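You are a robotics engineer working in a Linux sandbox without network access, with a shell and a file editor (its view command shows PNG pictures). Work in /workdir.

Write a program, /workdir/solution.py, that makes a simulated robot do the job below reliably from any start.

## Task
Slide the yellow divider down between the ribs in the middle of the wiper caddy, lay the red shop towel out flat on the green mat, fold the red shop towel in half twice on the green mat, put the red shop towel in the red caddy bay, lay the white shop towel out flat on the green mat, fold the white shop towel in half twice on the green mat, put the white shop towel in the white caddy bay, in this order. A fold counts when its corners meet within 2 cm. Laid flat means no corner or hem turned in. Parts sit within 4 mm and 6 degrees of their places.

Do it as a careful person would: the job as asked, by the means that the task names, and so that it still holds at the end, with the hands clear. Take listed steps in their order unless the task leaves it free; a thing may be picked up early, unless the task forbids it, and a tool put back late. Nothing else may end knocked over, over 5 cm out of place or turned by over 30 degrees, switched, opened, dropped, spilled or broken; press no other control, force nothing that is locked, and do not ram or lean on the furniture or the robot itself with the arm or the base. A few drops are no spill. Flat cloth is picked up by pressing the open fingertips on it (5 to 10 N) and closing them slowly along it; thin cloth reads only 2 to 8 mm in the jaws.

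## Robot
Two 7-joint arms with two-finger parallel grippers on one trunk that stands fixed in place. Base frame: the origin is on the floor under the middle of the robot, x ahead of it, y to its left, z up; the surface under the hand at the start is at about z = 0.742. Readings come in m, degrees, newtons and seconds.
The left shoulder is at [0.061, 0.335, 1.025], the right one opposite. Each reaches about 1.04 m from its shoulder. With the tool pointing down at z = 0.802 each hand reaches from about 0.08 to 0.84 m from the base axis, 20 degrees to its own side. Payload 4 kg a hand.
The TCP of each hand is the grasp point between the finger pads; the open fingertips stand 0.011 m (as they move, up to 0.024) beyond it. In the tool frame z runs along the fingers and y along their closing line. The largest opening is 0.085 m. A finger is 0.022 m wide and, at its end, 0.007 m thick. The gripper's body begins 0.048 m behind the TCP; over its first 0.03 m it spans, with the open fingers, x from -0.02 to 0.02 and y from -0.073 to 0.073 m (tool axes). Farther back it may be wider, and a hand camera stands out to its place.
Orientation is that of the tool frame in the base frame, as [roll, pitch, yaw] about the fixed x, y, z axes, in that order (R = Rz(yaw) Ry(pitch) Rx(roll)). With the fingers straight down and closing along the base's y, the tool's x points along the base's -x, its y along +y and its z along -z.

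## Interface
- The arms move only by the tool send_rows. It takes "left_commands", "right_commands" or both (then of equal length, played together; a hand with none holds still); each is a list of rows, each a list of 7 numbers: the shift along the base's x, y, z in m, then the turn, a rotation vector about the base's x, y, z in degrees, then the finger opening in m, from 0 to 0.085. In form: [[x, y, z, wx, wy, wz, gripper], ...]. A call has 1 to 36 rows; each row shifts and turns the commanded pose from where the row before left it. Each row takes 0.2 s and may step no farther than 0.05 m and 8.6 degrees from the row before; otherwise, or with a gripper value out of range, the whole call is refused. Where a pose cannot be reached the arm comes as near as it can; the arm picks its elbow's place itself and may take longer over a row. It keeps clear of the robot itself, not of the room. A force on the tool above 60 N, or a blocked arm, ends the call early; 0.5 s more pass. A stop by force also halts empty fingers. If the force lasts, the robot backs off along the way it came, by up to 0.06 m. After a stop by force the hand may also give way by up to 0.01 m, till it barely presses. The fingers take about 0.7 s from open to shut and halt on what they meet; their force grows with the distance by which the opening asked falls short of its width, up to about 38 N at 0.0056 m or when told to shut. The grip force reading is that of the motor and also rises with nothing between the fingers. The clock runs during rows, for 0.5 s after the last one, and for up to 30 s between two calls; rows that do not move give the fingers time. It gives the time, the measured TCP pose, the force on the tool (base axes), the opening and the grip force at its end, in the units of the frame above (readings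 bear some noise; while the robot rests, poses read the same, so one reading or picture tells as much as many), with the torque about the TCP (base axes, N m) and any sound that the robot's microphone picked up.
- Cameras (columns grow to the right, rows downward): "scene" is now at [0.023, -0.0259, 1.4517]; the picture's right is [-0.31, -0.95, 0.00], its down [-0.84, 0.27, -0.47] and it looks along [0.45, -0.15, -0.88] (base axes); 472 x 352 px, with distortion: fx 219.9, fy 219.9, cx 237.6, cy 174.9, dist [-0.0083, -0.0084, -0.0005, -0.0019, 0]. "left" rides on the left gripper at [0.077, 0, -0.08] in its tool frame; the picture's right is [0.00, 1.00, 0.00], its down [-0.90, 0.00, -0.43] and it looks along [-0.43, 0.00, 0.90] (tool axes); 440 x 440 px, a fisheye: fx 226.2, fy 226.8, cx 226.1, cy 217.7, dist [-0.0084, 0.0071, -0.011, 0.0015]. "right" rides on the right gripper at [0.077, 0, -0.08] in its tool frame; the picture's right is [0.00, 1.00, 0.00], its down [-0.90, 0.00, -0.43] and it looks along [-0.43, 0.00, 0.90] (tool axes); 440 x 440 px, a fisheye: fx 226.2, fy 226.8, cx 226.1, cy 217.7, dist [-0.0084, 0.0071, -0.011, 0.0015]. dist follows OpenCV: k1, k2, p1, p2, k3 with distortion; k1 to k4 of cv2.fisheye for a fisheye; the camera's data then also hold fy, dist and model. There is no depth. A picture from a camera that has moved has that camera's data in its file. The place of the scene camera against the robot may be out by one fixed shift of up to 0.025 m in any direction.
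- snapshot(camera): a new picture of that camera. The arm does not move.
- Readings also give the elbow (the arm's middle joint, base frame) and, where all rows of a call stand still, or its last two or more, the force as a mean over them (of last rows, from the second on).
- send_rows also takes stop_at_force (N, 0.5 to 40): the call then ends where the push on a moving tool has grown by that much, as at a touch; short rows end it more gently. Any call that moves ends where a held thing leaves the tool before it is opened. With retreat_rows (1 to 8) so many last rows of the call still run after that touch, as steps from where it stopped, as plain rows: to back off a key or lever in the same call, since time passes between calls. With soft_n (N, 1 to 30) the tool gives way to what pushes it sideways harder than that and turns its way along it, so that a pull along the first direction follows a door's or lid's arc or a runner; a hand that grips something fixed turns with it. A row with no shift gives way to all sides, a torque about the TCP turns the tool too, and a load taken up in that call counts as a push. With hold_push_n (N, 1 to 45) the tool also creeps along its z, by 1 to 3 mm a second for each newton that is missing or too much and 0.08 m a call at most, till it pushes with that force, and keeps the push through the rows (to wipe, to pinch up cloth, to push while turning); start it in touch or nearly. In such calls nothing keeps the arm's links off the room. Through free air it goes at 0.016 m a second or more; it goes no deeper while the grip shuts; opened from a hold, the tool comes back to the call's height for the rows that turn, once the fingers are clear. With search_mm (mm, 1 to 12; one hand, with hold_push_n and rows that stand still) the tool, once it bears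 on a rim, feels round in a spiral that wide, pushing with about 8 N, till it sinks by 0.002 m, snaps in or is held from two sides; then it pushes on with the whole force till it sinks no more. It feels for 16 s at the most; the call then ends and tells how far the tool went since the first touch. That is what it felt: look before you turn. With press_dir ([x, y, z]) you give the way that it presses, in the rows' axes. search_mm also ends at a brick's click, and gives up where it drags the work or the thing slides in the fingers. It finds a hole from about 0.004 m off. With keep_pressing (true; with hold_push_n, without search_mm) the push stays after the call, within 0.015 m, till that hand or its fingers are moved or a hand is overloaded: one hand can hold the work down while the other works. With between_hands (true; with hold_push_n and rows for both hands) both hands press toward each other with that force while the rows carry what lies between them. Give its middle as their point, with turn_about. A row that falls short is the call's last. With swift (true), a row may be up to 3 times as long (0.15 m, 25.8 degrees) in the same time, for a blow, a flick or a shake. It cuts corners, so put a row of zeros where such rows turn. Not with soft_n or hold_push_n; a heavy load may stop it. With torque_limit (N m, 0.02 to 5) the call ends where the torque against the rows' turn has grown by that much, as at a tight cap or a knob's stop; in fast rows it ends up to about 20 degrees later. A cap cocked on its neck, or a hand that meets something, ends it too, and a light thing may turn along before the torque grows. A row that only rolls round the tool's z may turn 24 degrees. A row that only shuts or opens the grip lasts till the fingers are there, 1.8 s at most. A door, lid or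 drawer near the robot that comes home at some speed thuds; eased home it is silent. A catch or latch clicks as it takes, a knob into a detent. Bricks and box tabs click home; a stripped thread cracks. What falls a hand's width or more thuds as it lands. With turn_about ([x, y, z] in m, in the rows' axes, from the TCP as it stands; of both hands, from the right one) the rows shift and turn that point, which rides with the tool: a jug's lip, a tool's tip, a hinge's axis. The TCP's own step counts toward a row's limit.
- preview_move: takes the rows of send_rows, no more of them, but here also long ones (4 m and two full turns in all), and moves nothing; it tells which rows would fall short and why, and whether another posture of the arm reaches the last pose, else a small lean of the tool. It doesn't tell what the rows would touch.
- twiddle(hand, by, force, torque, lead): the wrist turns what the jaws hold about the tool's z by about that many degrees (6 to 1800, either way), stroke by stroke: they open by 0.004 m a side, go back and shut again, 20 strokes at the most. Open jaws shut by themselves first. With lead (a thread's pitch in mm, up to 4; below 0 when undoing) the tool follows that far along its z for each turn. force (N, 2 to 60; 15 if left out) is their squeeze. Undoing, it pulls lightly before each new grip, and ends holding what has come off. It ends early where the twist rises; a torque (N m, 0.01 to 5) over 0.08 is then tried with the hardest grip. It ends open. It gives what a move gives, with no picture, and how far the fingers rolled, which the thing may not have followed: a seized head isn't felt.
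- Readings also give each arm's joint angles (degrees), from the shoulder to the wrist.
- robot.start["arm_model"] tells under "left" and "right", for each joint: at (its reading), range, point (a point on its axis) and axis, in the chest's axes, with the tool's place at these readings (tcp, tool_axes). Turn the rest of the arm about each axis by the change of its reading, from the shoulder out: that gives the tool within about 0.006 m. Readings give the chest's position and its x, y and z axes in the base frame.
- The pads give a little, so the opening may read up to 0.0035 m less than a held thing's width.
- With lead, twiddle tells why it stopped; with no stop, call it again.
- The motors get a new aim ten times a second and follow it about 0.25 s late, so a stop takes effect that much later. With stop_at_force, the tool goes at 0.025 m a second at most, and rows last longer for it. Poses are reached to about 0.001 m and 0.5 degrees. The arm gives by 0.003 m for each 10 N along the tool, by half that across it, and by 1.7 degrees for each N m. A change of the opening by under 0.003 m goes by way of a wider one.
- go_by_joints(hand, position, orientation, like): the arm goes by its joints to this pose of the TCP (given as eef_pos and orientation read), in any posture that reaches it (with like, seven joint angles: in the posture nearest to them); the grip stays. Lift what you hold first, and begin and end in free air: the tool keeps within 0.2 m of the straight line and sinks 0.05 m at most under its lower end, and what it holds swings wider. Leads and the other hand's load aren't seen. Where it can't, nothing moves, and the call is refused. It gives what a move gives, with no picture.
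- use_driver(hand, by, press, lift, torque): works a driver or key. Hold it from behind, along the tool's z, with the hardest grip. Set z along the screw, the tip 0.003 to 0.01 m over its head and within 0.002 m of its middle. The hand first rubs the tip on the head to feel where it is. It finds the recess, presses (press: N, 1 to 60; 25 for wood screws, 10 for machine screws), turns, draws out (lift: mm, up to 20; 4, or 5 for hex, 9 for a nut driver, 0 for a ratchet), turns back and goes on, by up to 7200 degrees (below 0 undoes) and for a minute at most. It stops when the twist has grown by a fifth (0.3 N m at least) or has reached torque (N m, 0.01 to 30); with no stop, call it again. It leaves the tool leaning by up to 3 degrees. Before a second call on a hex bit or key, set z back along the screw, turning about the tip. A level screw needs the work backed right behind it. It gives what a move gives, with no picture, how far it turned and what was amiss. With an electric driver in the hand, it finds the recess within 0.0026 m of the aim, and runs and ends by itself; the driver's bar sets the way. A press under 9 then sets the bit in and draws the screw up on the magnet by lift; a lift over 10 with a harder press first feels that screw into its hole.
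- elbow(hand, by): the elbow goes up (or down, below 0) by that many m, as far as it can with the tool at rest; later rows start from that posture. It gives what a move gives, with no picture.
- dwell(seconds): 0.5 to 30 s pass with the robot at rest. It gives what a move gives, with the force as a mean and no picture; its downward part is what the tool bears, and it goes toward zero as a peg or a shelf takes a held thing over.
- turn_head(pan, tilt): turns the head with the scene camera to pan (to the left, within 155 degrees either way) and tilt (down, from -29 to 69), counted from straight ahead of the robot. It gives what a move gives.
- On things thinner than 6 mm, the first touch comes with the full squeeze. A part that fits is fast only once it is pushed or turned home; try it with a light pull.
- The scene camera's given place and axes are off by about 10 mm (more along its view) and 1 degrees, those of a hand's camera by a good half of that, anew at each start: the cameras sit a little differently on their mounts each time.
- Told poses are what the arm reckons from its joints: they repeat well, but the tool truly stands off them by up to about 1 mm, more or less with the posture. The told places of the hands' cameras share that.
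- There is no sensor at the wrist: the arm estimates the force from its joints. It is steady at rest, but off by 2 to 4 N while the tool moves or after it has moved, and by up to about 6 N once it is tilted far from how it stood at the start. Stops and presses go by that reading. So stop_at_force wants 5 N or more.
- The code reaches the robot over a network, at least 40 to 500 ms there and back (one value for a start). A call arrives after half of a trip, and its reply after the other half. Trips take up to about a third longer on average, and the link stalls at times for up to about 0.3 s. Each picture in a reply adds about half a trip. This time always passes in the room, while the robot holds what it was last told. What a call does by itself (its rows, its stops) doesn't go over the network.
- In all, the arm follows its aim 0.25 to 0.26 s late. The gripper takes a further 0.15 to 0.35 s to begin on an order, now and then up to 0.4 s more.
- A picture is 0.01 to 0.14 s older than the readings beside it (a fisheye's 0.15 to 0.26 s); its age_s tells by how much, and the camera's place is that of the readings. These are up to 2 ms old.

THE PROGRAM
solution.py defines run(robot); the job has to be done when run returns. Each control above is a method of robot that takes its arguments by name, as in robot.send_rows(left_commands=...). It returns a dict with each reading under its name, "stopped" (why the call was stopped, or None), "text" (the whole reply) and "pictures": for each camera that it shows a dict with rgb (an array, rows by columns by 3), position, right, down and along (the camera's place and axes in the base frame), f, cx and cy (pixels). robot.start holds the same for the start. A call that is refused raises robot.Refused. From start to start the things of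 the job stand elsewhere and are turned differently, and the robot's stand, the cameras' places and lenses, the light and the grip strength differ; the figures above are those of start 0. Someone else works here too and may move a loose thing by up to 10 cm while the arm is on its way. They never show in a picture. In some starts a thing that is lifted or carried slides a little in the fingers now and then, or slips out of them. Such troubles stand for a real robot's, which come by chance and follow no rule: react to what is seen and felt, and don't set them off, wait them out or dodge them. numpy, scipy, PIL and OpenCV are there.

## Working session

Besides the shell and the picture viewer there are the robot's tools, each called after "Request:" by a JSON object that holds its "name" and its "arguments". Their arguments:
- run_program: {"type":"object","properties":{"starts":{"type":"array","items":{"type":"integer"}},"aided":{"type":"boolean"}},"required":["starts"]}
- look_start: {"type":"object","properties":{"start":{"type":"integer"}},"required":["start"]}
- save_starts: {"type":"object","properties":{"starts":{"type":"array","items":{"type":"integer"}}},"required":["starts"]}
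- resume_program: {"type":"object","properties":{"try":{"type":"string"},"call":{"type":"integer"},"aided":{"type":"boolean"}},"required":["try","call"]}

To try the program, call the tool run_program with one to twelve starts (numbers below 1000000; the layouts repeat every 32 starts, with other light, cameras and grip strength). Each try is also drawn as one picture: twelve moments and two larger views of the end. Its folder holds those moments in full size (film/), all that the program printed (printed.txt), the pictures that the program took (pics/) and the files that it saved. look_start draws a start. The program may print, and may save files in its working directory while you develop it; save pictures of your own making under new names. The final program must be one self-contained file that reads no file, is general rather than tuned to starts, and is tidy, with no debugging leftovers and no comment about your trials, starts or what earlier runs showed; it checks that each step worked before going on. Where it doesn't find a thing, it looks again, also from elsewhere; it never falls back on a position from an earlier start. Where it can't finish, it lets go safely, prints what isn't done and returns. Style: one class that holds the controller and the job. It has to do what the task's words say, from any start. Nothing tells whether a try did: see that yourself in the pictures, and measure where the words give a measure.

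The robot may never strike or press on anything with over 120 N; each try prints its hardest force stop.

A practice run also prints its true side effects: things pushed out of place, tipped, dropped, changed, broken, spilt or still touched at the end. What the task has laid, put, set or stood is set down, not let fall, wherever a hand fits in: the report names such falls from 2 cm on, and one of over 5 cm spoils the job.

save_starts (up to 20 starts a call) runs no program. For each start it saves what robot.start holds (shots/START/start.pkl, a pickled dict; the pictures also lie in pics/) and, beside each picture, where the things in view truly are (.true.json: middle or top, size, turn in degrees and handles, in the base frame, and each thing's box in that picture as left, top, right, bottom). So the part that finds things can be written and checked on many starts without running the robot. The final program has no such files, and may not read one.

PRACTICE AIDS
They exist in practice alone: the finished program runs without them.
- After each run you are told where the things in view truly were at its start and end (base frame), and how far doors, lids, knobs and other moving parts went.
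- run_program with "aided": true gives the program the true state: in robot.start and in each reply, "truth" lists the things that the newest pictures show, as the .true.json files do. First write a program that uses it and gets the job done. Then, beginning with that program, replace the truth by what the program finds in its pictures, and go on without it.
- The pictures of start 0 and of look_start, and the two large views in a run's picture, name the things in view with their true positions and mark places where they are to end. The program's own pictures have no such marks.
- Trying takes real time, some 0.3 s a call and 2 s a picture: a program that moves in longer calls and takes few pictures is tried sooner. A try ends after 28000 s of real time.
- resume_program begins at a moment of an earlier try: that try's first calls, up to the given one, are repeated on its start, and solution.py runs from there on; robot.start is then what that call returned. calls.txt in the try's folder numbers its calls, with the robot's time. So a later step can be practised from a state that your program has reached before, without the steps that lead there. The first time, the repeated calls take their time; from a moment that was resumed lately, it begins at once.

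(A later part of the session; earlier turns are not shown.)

```bash
cd /workdir && wc -l src/*.py && cat src/00_head.py src/10_motion.py
```

```text
   83 src/00_head.py
  184 src/10_motion.py
  153 src/20_camera.py
   90 src/30_mat.py
  116 src/40_divider.py
  245 src/41_divider.py
   86 src/50_towel.py
  290 src/60_spread.py
   98 src/70_fold.py
   56 src/80_job.py
    4 src/90_run.py
 1405 total
"""Fits the divider into the wiper caddy, then spreads, folds and stows both shop towels."""
import itertools

import cv2
import numpy as np
from scipy.ndimage import gaussian_filter1d
from scipy.optimize import least_squares
from scipy.spatial.transform import Rotation

HANDS = ("left", "right")
SIDE = {"left": 1.0, "right": -1.0}
OTHER = {"left": "right", "right": "left"}

# The robot (m). A pose is [x, y, z, yaw, lean x, lean y, opening]: the yaw turns the hand that
# points straight down, and the lean (degrees) tips its wrist toward +x or +y.
SHOULDER = np.array([0.06, 0.33, 1.025])
WRIST_TO_TCP = 0.31
WRIST_RANGE = (0.275, 0.718)
POINTING_DOWN = Rotation.from_euler("xyz", [180, 0, 180], degrees=True)
PARKED_JOINTS = [-30.0, 21.0, 0.0, 87.0, 0.0, 72.0, 120.0]
DOWN = [0.0, 0.0, -1.0]
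OPEN = 0.085
FINGERTIP = 0.024
FINGER_WIDTH = 0.022

# The things (m).
MAT_Z = 0.742
TABLE_Z = MAT_Z - 0.002
TRAVEL_Z = MAT_Z + 0.13
MAT_SIZE = np.array([0.365, 0.4])
TOWEL_SIDE = 0.298
TOUCH_Z = MAT_Z + FINGERTIP + 0.003
PINCH_GAP = 0.045
TAIL = 0.014
LANDING = (30.0, 0.004)
# For each fold: the push of the fingers (N), how far in from the edge they pinch (m), the hands'
# turn against the crease, and how far the left and right ones lean apart (degrees).
FIRST_FOLD = {"push": 8.0, "inset": 0.014, "flip": 0.0, "leans": (0.0, 0.0), "layered": False}
SECOND_FOLD = {"push": 12.0, "inset": 0.008, "flip": 180.0, "leans": (21.0, 15.0), "layered": True}
# The first fold leaves this much of the lower hem bare, so that the fingers can bear on it.
BARE_HEM = 0.008
FOLD_DRAG = 0.03
FOLD_TILT = 30.0
STOW_GAP = 0.04
STOW_BEYOND = 0.007
STOW_ASIDE = 0.012
STOW_DRIFT = 1.1
SQUEEZE_STEP = 0.005
DIVIDER_SIZE = np.array([0.194, 0.006, 0.06])
DIVIDER_CORNERS = np.array(list(itertools.product((-0.5, 0.5), repeat=3))) * DIVIDER_SIZE
# How freely a fit shifts (m) and turns (degrees) the divider on its length, thickness and height.
STANDING = np.array([0.03, 0.03, 0.0003, 0.2, 0.2, 10.0])
LOOSE = np.array([0.03, 0.03, 0.03, 30.0, 15.0, 15.0])
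HELD = np.array([0.02, 0.003, 0.0001, 0.1, 0.05, 1.0])
SEATED = np.array([0.003, 0.0005, 0.02, 0.1, 3.0, 0.1])
CADDY_FLOOR_Z = TABLE_Z + 0.004
CADDY_RIM_Z = TABLE_Z + 0.045
SEATED_Z = CADDY_FLOOR_Z + DIVIDER_SIZE[2] / 2
CADDY_SIZE = np.array([0.4, 0.204])
BAY_OFFSET = 0.1
LABEL_SIZE = np.array([0.165, 0.17])

# Colours as log(R/G) and log(B/G), counted from the table top's.
TABLE_TINT = np.array([0.2, -0.28])
TINTS = (("table", (0.0, 0.0)), ("green", (-0.57, 0.04)), ("red", (0.5, 0.22)),
         ("white", (-0.18, 0.26)), ("yellow", (0.03, -0.8)), ("yellow", (-0.17, -0.27)))


class TowelJob:
    """Moves the two arms, reads their cameras and does the job step by step.

    A step that goes wrong raises RuntimeError; the caller makes the hands safe and tries again.
    """

    def __init__(self, robot):
        self.robot = robot
        self.now = robot.start
        self.aim = {hand: self.measured(hand, 0.0, OPEN) for hand in HANDS}
        self.mount_error = {hand: np.zeros(6) for hand in HANDS}
        self.survey = []
        self.mat = None
        self.caddy = None

    # ------------------------------------------------------------------ poses

    @staticmethod
    def rotation(pose):
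        lean = Rotation.from_rotvec([-pose[5], pose[4], 0.0], degrees=True)
        return lean * Rotation.from_euler("z", pose[3], degrees=True) * POINTING_DOWN

    @staticmethod
    def unit(degrees):
        return np.array([np.cos(np.radians(degrees)), np.sin(np.radians(degrees))])

    @staticmethod
    def bearing(vector):
        return float(np.degrees(np.arctan2(vector[1], vector[0])))

    @staticmethod
    def nearest_turn(angle, to, period=360.0):
        return angle + period * np.round((to - angle) / period)

    @staticmethod
    def altered(pose, by=(0.0, 0.0, 0.0), z=None, gap=None):
        pose = np.array(pose, float)
        pose[:len(by)] += by
        if z is not None:
            pose[2] = z
        if gap is not None:
            pose[6] = gap
        return pose

    def pose_of(self, at, rotation, near_yaw, gap):
        up = -rotation.apply([0.0, 0.0, 1.0])
        lean = np.degrees(np.arccos(np.clip(up[2], -1, 1))) * up[:2] / (np.hypot(*up[:2]) + 1e-12)
        pose = np.r_[at, 0.0, lean, gap]
        yaw = (self.rotation(pose).inv() * rotation).as_rotvec(degrees=True)[2]
        pose[3] = self.nearest_turn(-yaw, near_yaw)
        return pose

    def measured(self, hand, near_yaw=None, gap=None):
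        rotation = Rotation.from_euler("xyz", self.now[hand + "_orientation"], degrees=True)
        if near_yaw is None:
            near_yaw, gap = self.aim[hand][3], self.aim[hand][6]
        return self.pose_of(self.now[hand + "_eef_pos"], rotation, near_yaw, gap)

    @staticmethod
    def tipping(axis):
        """The least rotation that takes the vertical onto the line of this axis."""
        hinge = np.cross([0.0, 0.0, np.sign(axis[2])], axis)
        return Rotation.from_rotvec(hinge / np.sinc(np.arccos(min(abs(axis[2]), 1.0)) / np.pi))

    def turned(self, pose, turn, about):
        return self.pose_of(about + turn.apply(pose[:3] - about), turn * self.rotation(pose), pose[3], pose[6])

    def backed_off(self, pose, distance):
        return self.altered(pose, by=self.rotation(pose).apply([0.0, 0.0, -distance]))

    def shortfall(self, hand, pose):
        """The shift that brings the wrist of this pose into the range that the arm serves."""
        arm = pose[:3] - self.rotation(pose).apply([0.0, 0.0, WRIST_TO_TCP]) - SHOULDER * [1.0, SIDE[hand], 1.0]
        length = np.linalg.norm(arm)
        return arm * (np.clip(length, *WRIST_RANGE) / length - 1.0)

    def overreach(self, hand, pose):
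        return np.linalg.norm(self.shortfall(hand, pose))

    def within_reach(self, hand, pose):
        shift = self.shortfall(hand, pose)
        return self.altered(pose, by=shift * max(1.0 - 0.006 / (np.linalg.norm(shift) + 1e-9), 0.0))

    def reach(self, hand, at, yaw, gap, lean=(0.0, 0.0), pivot=FINGERTIP):
        """An upright hand at `at`, leaned as far as it takes about a point `pivot` below its TCP."""
        inward = SHOULDER[:2] * [1.0, SIDE[hand]] - np.asarray(at[:2])
        inward /= np.linalg.norm(inward)
        poses = []
        for more in sorted(range(-20, 46), key=abs):
            pose = np.r_[at, yaw, lean + more * inward, gap]
            pose[:3] -= self.rotation(pose).apply([0.0, 0.0, pivot]) + [0.0, 0.0, pivot]
            if not self.overreach(hand, pose):
                return pose
            poses.append(pose)
        return min(poses, key=lambda pose: self.overreach(hand, pose))

    def gap(self, hand):
        return self.now[hand + "_finger_gap"]

    def force(self, hand):
        return np.array(self.now[hand + "_wrist_force"])

    # ------------------------------------------------------------------ moving

    def plan(self, legs):
        """Cuts legs into rows of poses. A leg holds a pose for each hand that moves, and may hold
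        `step` (m a row), `rows` (the least number) and `ramp` (the opening changes gradually)."""
        hands = [hand for hand in HANDS if any(hand in leg for leg in legs)]
        tracks = {hand: [self.aim[hand]] for hand in hands}
        for leg in legs:
            ends = {hand: (tracks[hand][-1], leg.get(hand, tracks[hand][-1])) for hand in hands}
            count = leg.get("rows", 1)
            for start, end in ends.values():
                turn = abs(end[3] - start[3]) + np.linalg.norm(end[4:6] - start[4:6])
                count = max(count, np.linalg.norm(end[:3] - start[:3]) / leg.get("step", 0.042),
                            turn / 8.2)
            count = int(np.ceil(count))
            for hand, (start, end) in ends.items():
                for pose in np.linspace(start, end, count + 1)[1:]:
                    pose = self.within_reach(hand, pose) if hand in leg else pose
                    tracks[hand].append(pose if leg.get("ramp") else self.altered(pose, gap=end[6]))
        return tracks

    def rows_of(self, track):
        return [[*map(float, end[:3] - start[:3]),
                 *map(float, (self.rotation(end) * self.rotation(start).inv()).as_rotvec(degrees=True)),
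                 float(np.clip(end[6], 0.0, OPEN))] for start, end in zip(track, track[1:])]

    def attempt(self, *legs, **options):
        """Plays the legs, and tells whether they were played to their end."""
        tracks = self.plan(legs)
        for first in range(0, len(next(iter(tracks.values()))) - 1, 36):
            parts = {hand: track[first:first + 37] for hand, track in tracks.items()}
            rows = {hand + "_commands": self.rows_of(part) for hand, part in parts.items()}
            self.now = self.robot.send_rows(**rows, **options)
            cut = bool(self.now["stopped"]) or "out of reach" in self.now["text"]
            for hand, part in parts.items():
                self.follow(hand, part, cut, "hold_push_n" in options)
            if cut:
                return False
        return True

    def follow(self, hand, track, cut, pushed):
        """Keeps the aim in step with the robot's own commanded pose."""
        if cut:
            here = np.array(self.now[hand + "_eef_pos"])
            rotation = Rotation.from_euler("xyz", self.now[hand + "_orientation"], degrees=True)
            reached = min(track, key=lambda pose: np.linalg.norm(pose[:3] - here)
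                          + 0.1 * (self.rotation(pose) * rotation.inv()).magnitude())
            self.aim[hand] = self.measured(hand, reached[3], reached[6])
            return
        self.aim[hand] = track[-1].copy()
        actual = self.measured(hand)
        if pushed:
            self.aim[hand][2] = actual[2] - 0.0008 * self.force(hand)[2]
        elif np.linalg.norm(self.force(hand)) < 3.5:
            if np.linalg.norm(actual[:3] - self.aim[hand][:3]) > 0.002:
                self.aim[hand][:3] = actual[:3]
            if np.linalg.norm(actual[3:6] - self.aim[hand][3:6]) > 0.8:
                self.aim[hand][3:6] = actual[3:6]

    def move(self, *legs, **options):
        if not self.attempt(*legs, **options):
            raise RuntimeError(self.now["stopped"] or "a pose was out of reach")

    def parking(self, hand):
        """A pose out of the other arm's way."""
        return self.reach(hand, [0.45, 0.55 * SIDE[hand], MAT_Z + 0.27], 90.0 * SIDE[hand], OPEN)

    def unwind(self, hand):
        """Parks the hand by way of its joints, which brings the arm into its roomiest posture."""
        pose = self.parking(hand)
        orientation = self.rotation(pose).as_euler("xyz", degrees=True)
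        try:
            self.now = self.robot.go_by_joints(hand=hand, position=pose[:3].tolist(),
                                               orientation=orientation.tolist(), like=PARKED_JOINTS)
        except self.robot.Refused:
            return
        self.aim[hand] = self.measured(hand, pose[3], self.aim[hand][6])

    def fly(self, settle=0, **goals):
        """Takes empty hands to their goals, rising clear of the things on the table first."""
        for last in (False, True):
            low = [hand for hand in goals if self.aim[hand][2] < TRAVEL_Z - 0.01]
            legs = [{hand: self.altered(self.aim[hand], z=TRAVEL_Z) for hand in low}] if low else []
            legs.append({hand: self.altered(goal, z=max(goal[2], TRAVEL_Z)) for hand, goal in goals.items()})
            if any(goal[2] < TRAVEL_Z for goal in goals.values()):
                legs.append({**goals, "step": 0.03})
            if settle:
                legs.append({**goals, "rows": settle})
            if self.attempt(*legs):
                return
            if last or self.now["stopped"]:
                raise RuntimeError(self.now["stopped"] or "a pose was out of reach")
            self.attempt({hand: self.altered(self.aim[hand], z=max(self.aim[hand][2], TRAVEL_Z + 0.08))
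                          for hand in goals})
            for hand in goals:
                self.unwind(hand)
```

```bash
cd /workdir && cat src/60_spread.py
```

```text
    # ------------------------------------------------------------------ pinching cloth

    def bite(self, outline, corner, outward, inward, tail):
        """Where the jaws' middle goes at a corner, with up to `tail` of cloth beyond the outer
        finger. The jaws close along `outward`, and `inward` leads from the corner along that hem."""
        offsets = np.arange(0.05, -0.15, -0.002)
        for aside in np.arange(0.009, 0.06, 0.003):
            on = np.array([self.depth_in(outline, corner + aside * inward + k * outward) > 0 for k in offsets])
            hem = int(np.argmax(on))
            spare = 0.002 * np.argmin(np.r_[on[hem:], False]) - PINCH_GAP - 0.006
            if spare >= 0.005:
                return corner + (aside + 0.004) * inward + (offsets[hem] - min(tail, spare) - PINCH_GAP / 2) * outward
        return corner + 0.025 * (inward - outward)

    @staticmethod
    def fingertip(gap):
        """How far the fingertips stand beyond the TCP at this opening."""
        return FINGERTIP - 0.013 * (gap / OPEN) ** 2.5

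    def tip_of(self, pose):
        return pose[:3] + self.rotation(pose).apply([0.0, 0.0, self.fingertip(pose[6])])

    def touching(self, hand, at, yaws, gap=PINCH_GAP, liked=0.0, tilt=(0.0, 0.0)):
        """The pose that sets both fingertips down at `at`. To reach it the hand may lean, but only
        about the jaws' closing line, since both fingers have to bear on the cloth."""
        poses = []
        for lean, yaw in itertools.product(sorted(range(-24, 46, 3), key=lambda lean: abs(lean - liked)), yaws):
            pose = np.r_[at, MAT_Z + 0.003, yaw, lean * self.unit(yaw) + tilt, gap]
            pose[:3] -= self.rotation(pose).apply([0.0, 0.0, self.fingertip(gap)])
            edge = np.clip(lean / 10, -1, 1) * FINGER_WIDTH / 2 * np.cos(np.radians(lean))
            pose[:3] += np.r_[-0.6 * edge * self.unit(yaw), FINGER_WIDTH / 2 * abs(np.sin(np.radians(lean)))]
            poses.append(pose)
        return min(poses, key=lambda pose: max(self.overreach(hand, pose), 0.003))

    def still_there(self, hand, colour, outline):
        """Whether the hand's camera sees the towel where its outline was."""
        rgb, seen, places = self.top_view(self.shoot(hand), self.aim[hand], 0.09, MAT_Z + 0.006, 0.004)
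        depth = np.apply_along_axis(lambda point: self.depth_in(outline, point), 2, places)
        bare = (self.mask_of(rgb, "table") | self.mask_of(rgb, "green"))[seen & (depth > 0.008)]
        cloth = self.mask_of(rgb, colour)[seen & (depth < -0.015) & (depth > -0.03)]
        return bare.sum() <= 0.1 * bare.size and cloth.sum() <= 0.35 * cloth.size

    def pinch(self, colour, outline, grasps, push=8.0, drift=(0.0, 0.0)):
        """Presses the open fingertips of one or both hands on the cloth and draws them together."""
        goals = {hand: self.altered(grasps[hand], by=[0.0, 0.0, 0.06]) if hand in grasps else self.parking(hand)
                 for hand in HANDS}
        self.fly(settle=1, **goals)
        if not self.still_there(next(iter(grasps)), colour, outline):
            raise RuntimeError(f"the {colour} towel was not where it had been seen")
        self.move({**{hand: self.altered(pose, by=[0.0, 0.0, 0.012]) for hand, pose in grasps.items()}, "step": 0.02},
                  {**grasps, "step": 0.006})
        self.squeeze(grasps, push, drift)
        if min(map(self.gap, grasps)) < 0.001:
            raise RuntimeError(f"a pinch on the {colour} towel caught nothing")

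    def squeeze(self, grasps, push, drift):
        """Shuts the jaws slowly while they press on the cloth, then eases off and grips firmly."""
        width = max(pose[6] for pose in grasps.values())
        for settle in (4, 1, 1):
            gap = max(map(self.gap, grasps))
            legs = [{**self.raised(grasps, 0.0, gap), "rows": settle}]
            for left in np.linspace(gap, 0.0, max(int(gap / SQUEEZE_STEP), 1) + 1)[1:]:
                shift = np.r_[np.multiply(drift, (gap - left) / width), self.fingertip(left) - self.fingertip(gap)]
                legs.append({hand: self.altered(self.aim[hand], by=shift, gap=left) for hand in grasps})
            if self.attempt(*legs, hold_push_n=push, press_dir=DOWN) or max(map(self.gap, grasps)) < 0.012:
                break
        eased = {hand: self.altered(self.aim[hand], z=self.measured(hand)[2] + 0.001, gap=0.0) for hand in grasps}
        self.let_go({**eased, "rows": 2})
        for _ in range(2):
            weak = [hand for hand in grasps if self.now[hand + "_grasp_force"] < 13]
            if weak:
                self.attempt({hand: self.altered(eased[hand], gap=self.gap(hand) + 0.0032) for hand in weak},
                             {hand: eased[hand] for hand in weak})
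        for hand in grasps:
            self.aim[hand][6] = 0.0

    def raised(self, hands, height, gap=None):
        return {hand: self.altered(self.aim[hand], by=[0.0, 0.0, height], gap=gap) for hand in hands}

    def carry(self, *legs):
        """Moves with cloth in the jaws, and checks that it is still there."""
        hands = [hand for hand in HANDS if any(hand in leg for leg in legs)]
        if not self.attempt(*legs) or min(map(self.gap, hands)) < 0.0008:
            raise RuntimeError(self.now["stopped"] or "the cloth could not be carried there")

    def let_go(self, *legs, **options):
        """Plays legs in which the jaws give up the cloth, also past a stop for that very reason."""
        for leg in legs:
            if not self.attempt(leg, **options) and "left the tool" in (self.now["stopped"] or ""):
                self.attempt(leg, **options)

    # ------------------------------------------------------------------ spreading with one hand

    def towel_place(self):
        """Where on the mat a flat towel is best in reach of both hands."""
        return self.on_mat(np.clip((0.533 - self.mat[0]) / 3, -0.015, 0.015), np.clip(-self.mat[1] / 5, 0.0, 0.028))

    def tip_grasp(self, hand, outline, tip, outward, inward):
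        outward = self.unit(self.bearing(outward))
        across = self.unit(self.nearest_turn(self.bearing(outward) + 90, self.bearing(inward), 180))
        yaws = [self.nearest_turn(self.bearing(outward) + 90, turn * SIDE[hand], 180) for turn in (80, 160)]
        return self.touching(hand, self.bite(outline, tip, outward, across, 0.006), yaws)

    def drag(self, colour, outline):
        """Draws the towel onto the mat by its leading corner, which pulls the hems there straight."""
        middle = outline.mean(axis=0)
        hand = "left" if middle[1] > self.mat[1] - 0.03 else "right"
        lead = -SIDE[hand] * self.unit(self.mat[2] + 90)
        way = 1 if (middle - self.mat[:2]) @ self.unit(self.mat[2]) < 0.08 else -1
        ahead = way * self.unit(self.mat[2])
        corner = max(self.corners_of(outline), key=lambda point: point @ (ahead + lead))
        outward = self.unit(self.bearing(corner - middle)) + 0.7 * lead
        self.pinch(colour, outline, {hand: self.tip_grasp(hand, outline, corner, outward, -ahead)})
        self.carry({**self.raised([hand], 0.05), "step": 0.025})
        end = self.towel_place() + (0.09 - 0.015 * way) * ahead + 0.115 * lead
        entry = end - 0.235 * lead + np.clip((self.aim[hand][:2] - end) @ ahead, -0.2, 0.0) * ahead
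        self.trail(hand, entry, 0.09, end)

    def shake_out(self, colour, outline, shunned):
        """Lifts the bunched towel by a tip till it hangs free, and trails it over the mat."""
        middle, choices = outline.mean(axis=0), []
        for hand, tip in itertools.product(HANDS, self.corners_of(outline)):
            grasp = self.tip_grasp(hand, outline, tip, tip - middle, self.mat[:2] - tip)
            score = np.linalg.norm(tip - middle) + (tip - middle) @ [-0.1, 0.1] + 0.02 * SIDE[hand]
            score -= 20 * self.overreach(hand, grasp) + max(self.overhang(tip[None]), 0.0)
            score -= 0.1 * sum(np.linalg.norm(tip - place) < 0.03 for place in shunned)
            choices.append((score, hand, grasp, tip))
        _, hand, grasp, tip = max(choices, key=lambda choice: choice[0])
        shunned.append(tip)
        self.pinch(colour, outline, {hand: grasp})
        self.carry({**self.raised([hand], 0.15), "step": 0.03})
        self.hang_and_trail(hand)

    def hang_and_trail(self, hand):
        start, end = (0.26, -0.16) if hand == "left" else (-0.18, 0.21)
        left = self.unit(self.mat[2] + 90)
        self.trail(hand, self.towel_place() + start * left, 0.39, self.towel_place() + end * left)

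    def trail(self, hand, entry, height, end):
        """Takes what the hand holds from over `entry` down to `end`, and lets it go there."""
        path = [[*entry, TOUCH_Z + height], [*(0.77 * end + 0.23 * entry), TOUCH_Z + 0.05], [*end, TOUCH_Z + 0.006]]
        self.attempt(*({hand: self.reach(hand, point, self.aim[hand][3], 0.0), "step": 0.035} for point in path))
        if self.aim[hand][2] > TOUCH_Z + 0.03:
            self.attempt({hand: self.reach(hand, path[-1], self.aim[hand][3], 0.0), "step": 0.035})
        self.let_go({**self.raised([hand], 0.0, PINCH_GAP), "rows": 3})

    # ------------------------------------------------------------------ spreading with both hands

    @staticmethod
    def splay(spacing):
        """How far both hands lean apart at this spacing, so that their cameras stay clear."""
        return np.clip((0.235 - spacing) / 0.0034, 0.0, 24.0)

    def pair_places(self, ahead, spacing):
        middle = self.towel_place() + ahead * self.unit(self.mat[2])
        return {hand: middle + SIDE[hand] * spacing / 2 * self.unit(self.mat[2] + 90) for hand in HANDS}

    def pair_at(self, ahead, height, spacing, tilt=0.0):
        """Both hands side by side, `ahead` of the middle of the towel's place and this high over it."""
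        yaws = {hand: self.mat[2] + 90 * SIDE[hand] for hand in HANDS}
        return {hand: self.reach(hand, [*at, TOUCH_Z + height], yaws[hand], 0.0,
                                 self.splay(spacing) * self.unit(yaws[hand]) + tilt * self.unit(self.mat[2]))
                for hand, at in self.pair_places(ahead, spacing).items()}

    def spacing_of(self, poses):
        """The distance between the fingertips of both hands in these poses."""
        return np.linalg.norm((self.tip_of(poses["left"]) - self.tip_of(poses["right"]))[:2])

    def hem_grasps(self, outline, ends, way):
        """The pinches at the left and right ends of a far hem (way 1) or a near one (way -1)."""
        along = self.bearing(ends[0] - ends[1])
        places = [self.bite(outline, end, way * self.unit(along - 90), -SIDE[hand] * self.unit(along), TAIL)
                  for hand, end in zip(HANDS, ends)]
        splay = self.splay(np.linalg.norm(places[0] - places[1]))
        return {hand: self.touching(hand, at, [along - 90 + 90 * SIDE[hand]], liked=splay)
                for hand, at in zip(HANDS, places)}

    def choose_hem(self, outline, liked, shunned):
        """The way, the grasps and the middle of the edge that both hands can best take, or None."""
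        choices = []
        for pair in itertools.combinations(self.corners_of(outline), 2):
            ends = np.array(sorted(pair, key=lambda point: -point[1]))
            along, length = self.bearing(ends[0] - ends[1]), np.linalg.norm(ends[0] - ends[1])
            if abs(along - 90) > 55 or length < 0.19 or self.overhang(ends) > 0.06:
                continue
            beyond = (outline - ends[0]) @ self.unit(along - 90)
            way = 1 if beyond.max() < -beyond.min() else -1
            grasps = self.hem_grasps(outline, ends, way)
            tried = sum(np.linalg.norm(ends.mean(axis=0) - place) < 0.03 for place in shunned)
            if tried < 2 and self.spacing_of(grasps) > 0.16 and max(self.overreach(hand, grasps[hand]) for hand in HANDS) < 0.004:
                cost = abs(along - 90) / 45 + (way != liked) + abs(length - TOWEL_SIDE) / 0.05 + 0.5 * tried
                choices.append((cost + (way * beyond).max() / 0.05, way, grasps, ends.mean(axis=0)))
        return min(choices, key=lambda choice: choice[0])[1:] if choices else None

    def hang_and_lay(self, colour, outline, way, grasps):
        """Lifts the towel by two corners till it hangs free, draws it taut and lays it down."""
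        spacing = self.spacing_of(grasps) - 0.012
        widest = TOWEL_SIDE - 0.023 if self.area_of(outline) > 0.8 * TOWEL_SIDE ** 2 else 0.36
        self.pinch(colour, outline, grasps)
        self.carry({**self.raised(HANDS, 0.03), "step": 0.015},
                   self.pair_at(0.0, 0.2, spacing), self.pair_at(-0.19 * way, 0.29, spacing), {"rows": 2})
        if spacing < widest:
            self.attempt({**self.pair_at(-0.19 * way, 0.29, widest), "step": 0.003}, stop_at_force=7)
        spacing = self.spacing_of(self.aim) - 0.005
        tilt, retreat = LANDING
        self.carry({**self.pair_at(-0.19 * way, 0.26, spacing), "step": 0.02},
                   {**self.pair_at(0.02 * way, 0.055, spacing, -tilt * way), "step": 0.03},
                   {**self.pair_at((0.087 - TAIL + retreat) * way, TAIL + 0.004, spacing, -tilt * way), "step": 0.015},
                   {"rows": 1}, {**self.pair_at((0.087 - TAIL) * way, 0.003, spacing, -tilt * way), "step": 0.008})
        self.stroke_out(way, spacing)

    def stroke_out(self, way, spacing):
        """Presses the pinched hem on the mat and draws its pleat flat between the parting fingers."""
        def pressing(ahead, gap, wider=0.0):
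            return {hand: self.touching(hand, at, [self.mat[2] + 90 * SIDE[hand]], gap, self.splay(spacing))
                    for hand, at in self.pair_places((ahead - TAIL) * way, spacing + wider).items()}

        self.carry(pressing(0.087, 0.0))
        self.attempt({**pressing(0.087, 0.0), "rows": 4}, {**pressing(0.125, 0.04, 0.003), "rows": 7, "ramp": True},
                     {**pressing(0.142, 0.068, 0.005), "rows": 6, "ramp": True}, {"rows": 2}, hold_push_n=7)
        self.let_go({**self.raised(HANDS, 0.03, 0.068), "step": 0.015})

    def pull_apart(self, ends, length):
        """Presses a fingertip on each end of a diagonal and draws it out to this length."""
        along = self.unit(self.bearing(ends[0] - ends[1]))
        stroke = (length - np.linalg.norm(ends[0] - ends[1])) / 2

        def tips(out, height=0.0):
            return {hand: self.reach(hand, [*(end + SIDE[hand] * (out - 0.033) * along), TOUCH_Z + height], 90 * SIDE[hand], 0.0)
                    for hand, end in zip(HANDS, ends)}

        self.fly(**tips(0.0, 0.025))
        self.move({**tips(0.0), "step": 0.01})
        self.attempt({**tips(0.0), "rows": 4}, {**tips(stroke + 0.003), "step": 0.003}, {"rows": 1},
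                     hold_push_n=8, press_dir=DOWN)
        self.move({**tips(stroke, -0.002)}, {**tips(stroke, 0.03), "step": 0.01})

    def square_up(self, colour, outline):
        """Draws out the short diagonal of a towel that lies askew; gives its new outline."""
        corners = self.corners_of(outline)
        short, long = sorted((corners[[0, 2]], corners[[1, 3]]), key=lambda ends: np.linalg.norm(ends[0] - ends[1]))
        if np.linalg.norm(long[0] - long[1]) - np.linalg.norm(short[0] - short[1]) < 0.012:
            return outline
        self.pull_apart(short, 0.428)
        return self.locate_towel(colour, outline.mean(axis=0))

    def give_up_cloth(self):
        """Lays down on the mat whatever cloth the hands hold, and opens them."""
        holding = [hand for hand in HANDS if self.aim[hand][6] == 0.0 and self.gap(hand) > 0.0008]
        raised = [hand for hand in holding if self.aim[hand][2] > TOUCH_Z + 0.05]
        if len(raised) == 1:
            hand, other = raised[0], OTHER[raised[0]]
            self.attempt({other: self.altered(self.aim[other], z=max(self.aim[other][2], TRAVEL_Z), gap=OPEN)})
            self.attempt({other: self.parking(other)})
            self.hang_and_trail(hand)
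        elif raised:
            shift = self.towel_place() - (self.aim["left"][:2] + self.aim["right"][:2]) / 2
            self.attempt({**{hand: self.altered(self.aim[hand], by=shift, z=TOUCH_Z + 0.02) for hand in HANDS}, "step": 0.03})
        self.let_go({**{hand: self.altered(self.aim[hand], gap=max(self.aim[hand][6], PINCH_GAP))
                        for hand in HANDS}, "rows": 3})

    def spread(self, colour, outline):
        """Lays the towel out flat on the mat and gives its outline."""
        shunned, best, idle, way = [], 0.0, 0, 1
        for turn in range(24):
            if self.unevenness(outline) < 1.0 + 0.05 * max(turn - 8, 0):
                outline = self.square_up(colour, outline)
                if self.unevenness(outline) < 1.15 + 0.05 * max(turn - 8, 0):
                    return outline
            openness = self.area_of(outline) / TOWEL_SIDE ** 2
            idle = 0 if openness > min(best + 0.03, 0.75) else idle + 1
            best = max(best, openness)
            hem = self.choose_hem(outline, way, shunned) if idle < 4 else None
            try:
                if hem is not None:
                    shunned.append(hem[2])
                    self.hang_and_lay(colour, outline, *hem[:2])
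                elif self.overhang(outline.mean(axis=0)[None]) > 0.0:
                    self.drag(colour, outline)
                else:
                    best = 0.0
                    self.shake_out(colour, outline, shunned)
                place, way, shunned = self.towel_place(), 1 if hem is None else -hem[0], []
            except RuntimeError as trouble:
                print(f"Spreading the {colour} towel again: {trouble}")
                self.give_up_cloth()
                place = outline.mean(axis=0)
            outline = self.locate_towel(colour, place)
        raise RuntimeError(f"the {colour} towel could not be laid flat")
```

```bash
cd /workdir && cat src/70_fold.py src/80_job.py src/90_run.py
```

```text
    # ------------------------------------------------------------------ folding

    def is_folded(self, outline, times):
        """Whether the outline is that of the towel folded neatly so many times on the mat."""
        if times == 0:
            return self.unevenness(outline) < 1.3
        size = np.sort(self.box_of(outline)[1])
        share = self.area_of(outline) * 2 ** times / TOWEL_SIDE ** 2
        excess = size - TOWEL_SIDE * np.array([0.5, 1 / times])
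        return excess.min() > -0.02 and excess.max() < 0.03 and 0.85 < share < 1.15 and self.overhang(outline) < 0.0

    def halve(self, lying, crease, along, turn, leans, drop):
        """Lifts the towel by the line between both hands, which has the bearing `lying`, till its halves
        hang together; trails them over the mat so that the line lands at `crease`, bearing `along`."""
        start = np.mean([self.tip_of(self.aim[hand])[:2] for hand in HANDS], axis=0)
        half, leans = self.spacing_of(self.aim) / 2 + TAUT, dict(zip(HANDS, leans))

        def poses(middle, line, height, tilt=0.0, gap=0.0):
            return {hand: self.reach(hand, [*(middle + SIDE[hand] * half * self.unit(line)), TOUCH_Z + height],
                                     line + 90 * SIDE[hand] + turn, gap,
                                     tilt * self.unit(line + 90) + SIDE[hand] * leans[hand] * self.unit(line))
                    for hand in HANDS}

        def trailing(behind, *rest):
            return poses(crease - behind * self.unit(along + 90), along, *rest)

        self.carry({**poses(start, lying, 0.04), "step": 0.012}, {**poses(start, lying, drop + 0.015), "step": 0.02},
                   {**trailing(FOLD_DRAG + drop + 0.08, drop + 0.028), "step": 0.025}, {"rows": 3})
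        self.carry({**trailing(FOLD_DRAG + drop + 0.01, drop - 0.008), "step": 0.015},
                   {**trailing(FOLD_DRAG + drop / 2, drop / 2 + 0.003, FOLD_TILT / 2), "step": 0.015},
                   {**trailing(FOLD_DRAG + 0.015, 0.025, FOLD_TILT), "step": 0.015},
                   {**trailing(0.015, 0.012 + LAND_UP, FOLD_TILT), "step": 0.012}, {**trailing(0.0, 0.006 + LAND_UP, FOLD_TILT), "step": 0.01})
        self.let_go({**trailing(0.0, 0.009 + LAND_UP, FOLD_TILT, 0.021), "rows": 3, "ramp": True},
                    {**trailing(-0.028, 0.042 + LAND_UP, FOLD_TILT, 0.021), "step": 0.01})
        self.move(self.raised(HANDS, 0.07))
        self.fly(left=self.parking("left"))
        return crease - (drop - TOWEL_SIDE / 4) * self.unit(along + 90)

    def fold_once(self, colour, outline):
        """Halves the flat towel into a strip that runs from left to right, hems away from the robot."""
        far_left, near_left, near_right, far_right = self.corners_of(outline)
        crease = self.on_mat(np.clip(0.485 - self.mat[0], -0.12, 0.02), np.clip(-0.04 - self.mat[1], -0.02, 0.02))
        share = 0.5 + BARE_HEM / 2 / TOWEL_SIDE
        ends = near_left + share * (far_left - near_left), near_right + share * (far_right - near_right)
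        lying, grasps = self.bearing(ends[0] - ends[1]), {}
        for hand, end in zip(HANDS, ends):
            at = end + SIDE[hand] * (self.depth_in(outline, end) - 0.014) * self.unit(lying)
            grasps[hand] = self.touching(hand, at, [lying - 90 + 90 * SIDE[hand]])
        self.pinch(colour, outline, grasps)
        place = self.halve(lying, crease, self.mat[2] + 90, -90.0, (0.0, 0.0), (TOWEL_SIDE - PINCH_GAP) / 2)
        return self.locate_towel(colour, place, 0.3)

    def fold_again(self, colour, outline):
        """Halves the strip into a square whose new crease faces the caddy."""
        far_left, _, _, far_right = self.corners_of(outline)
        crease = self.on_mat(np.clip(0.537 - self.mat[0], -0.08, 0.08), np.clip(-0.11 - self.mat[1], -0.13, 0.045))
        lying = self.nearest_turn(self.bearing(far_left - far_right) + 90, 180.0)
        hem = (far_left + far_right) / 2 + F2_OFFSET * self.unit(lying - 90)
        self.scoop("left", colour, outline, hem + TOWEL_SIDE / 2 * self.unit(lying), lying, **CREASE_SCOOP)
        tip = self.tip_of(self.aim["left"])
        self.carry({"left": self.reach("left", [*tip[:2], TOUCH_Z + 0.003], lying - 90, 0.0, F2_LEANS[0] * self.unit(lying))})
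        self.scoop("right", colour, outline, hem, lying - 180, **HEM_SCOOP)
        place = self.halve(lying, crease, self.mat[2] + 180, -180.0, F2_LEANS, F2_DROP)
        return self.locate_towel(colour, place, 0.22)

    # ------------------------------------------------------------------ stowing

    def bay(self, colour):
        return self.caddy[:2] + BAY_OFFSET * (1 if colour == "red" else -1) * self.unit(self.caddy[2])

    def stow(self, colour, outline):
        """Lifts the folded towel by its last crease and trails it over the rim into its bay."""
        middle, size, way = self.box_of(outline, self.mat[2] - 90)
        out = self.unit(way)
        edge = middle + size[0] / 2 * out + STOW_ASIDE * self.unit(way + 90)
        edge += self.depth_in(outline, edge) * out
        grasp = self.touching("right", edge - (STOW_GAP / 2 - STOW_BEYOND) * out, [way - 90], STOW_GAP, tilt=2.5 * out)
        self.pinch(colour, outline, {"right": grasp}, 10.0, -STOW_DRIFT * (STOW_GAP / 2 - 0.003) * out)
        start = self.tip_of(self.aim["right"])[:2]
        ahead, aside = (start - middle) @ out, (start - middle) @ self.unit(way + 90)

        def pose(at, heading, height, gap=0.0):
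            return {"right": self.reach("right", [*at, TOUCH_Z + height], heading - 90, gap)}

        def at_bay(behind, *rest):
            heading = self.nearest_turn(self.caddy[2], -90.0, 90)
            return pose(self.bay(colour) + (ahead - behind) * self.unit(heading) + aside * self.unit(heading + 90), heading, *rest)

        self.carry({**pose(start - 0.005 * out, way, 0.04), "step": 0.012},
                   {**pose(start - 0.04 * out, way, 0.11), "step": 0.02},
                   {**pose(start - 0.06 * out, way, 0.16), "step": 0.02})
        self.carry({**at_bay(0.19, 0.16), "step": 0.02}, {"rows": 2})
        self.carry({**at_bay(0.14, 0.13), "step": 0.012}, {**at_bay(0.07, 0.08), "step": 0.012},
                   {**at_bay(0.0, 0.04), "step": 0.012}, {**at_bay(-0.02, 0.012), "step": 0.008},
                   {**at_bay(-0.014, 0.006), "step": 0.008})
        self.let_go({**at_bay(-0.016, 0.006, 0.022), "rows": 5, "ramp": True}, {**at_bay(-0.016, 0.06, 0.022), "step": 0.01})
        self.look("right", self.looking_at("right", self.bay(colour), 0.22))

    # ------------------------------------------------------------------ the job

    def get_bearings(self):
        self.find_mat()
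        for hand in HANDS:
            self.unwind(hand)
        for hand in HANDS:
            self.calibrate(hand)

    def put_away(self, colour):
        """Spreads, folds and stows a towel. A failed step is repeated if it left the towel as it
        was; otherwise the towel is spread again."""
        steps = (self.spread, self.fold_once, self.fold_again, self.stow)
        outline, done = self.locate_towel(colour), 0
        for _ in range(20):
            try:
                if done == 3:
                    self.locate_caddy()
                result = steps[done](colour, outline)
                if done == 3:
                    return
                outline, done = result, done + 1
            except RuntimeError as trouble:
                print(f"Taking up the {colour} towel again: {trouble}")
                self.give_up_cloth()
                outline = self.locate_towel(colour, outline.mean(axis=0))
            if done and not self.is_folded(outline, done - 1):
                done = 0
        raise RuntimeError(f"the {colour} towel did not come out neatly folded")

    def withdraw(self):
        """Lets go of what the hands hold and takes them clear of the work."""
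        if self.mat is not None:
            self.give_up_cloth()
        try:
            self.fly(**{hand: self.parking(hand) for hand in HANDS})
        except RuntimeError as trouble:
            print(f"The hands could not be parked: {trouble}")

    def work(self):
        parts = [("finding the mat", self.get_bearings), ("fitting the divider", self.insert_divider),
                 ("spreading, folding and stowing the red towel", lambda: self.put_away("red")),
                 ("spreading, folding and stowing the white towel", lambda: self.put_away("white"))]
        failures = 0
        while parts and failures < 6:
            name, part = parts[0]
            try:
                part()
                parts, failures = parts[1:], 0
            except (RuntimeError, self.robot.Refused) as trouble:
                print(f"Trouble with {name}: {trouble}")
                failures += 1
                self.withdraw()
        self.withdraw()
        print("Not done: " + "; ".join(name for name, _ in parts) if parts else "The job is done.")


def run(robot):
    TowelJob(robot).work()
```

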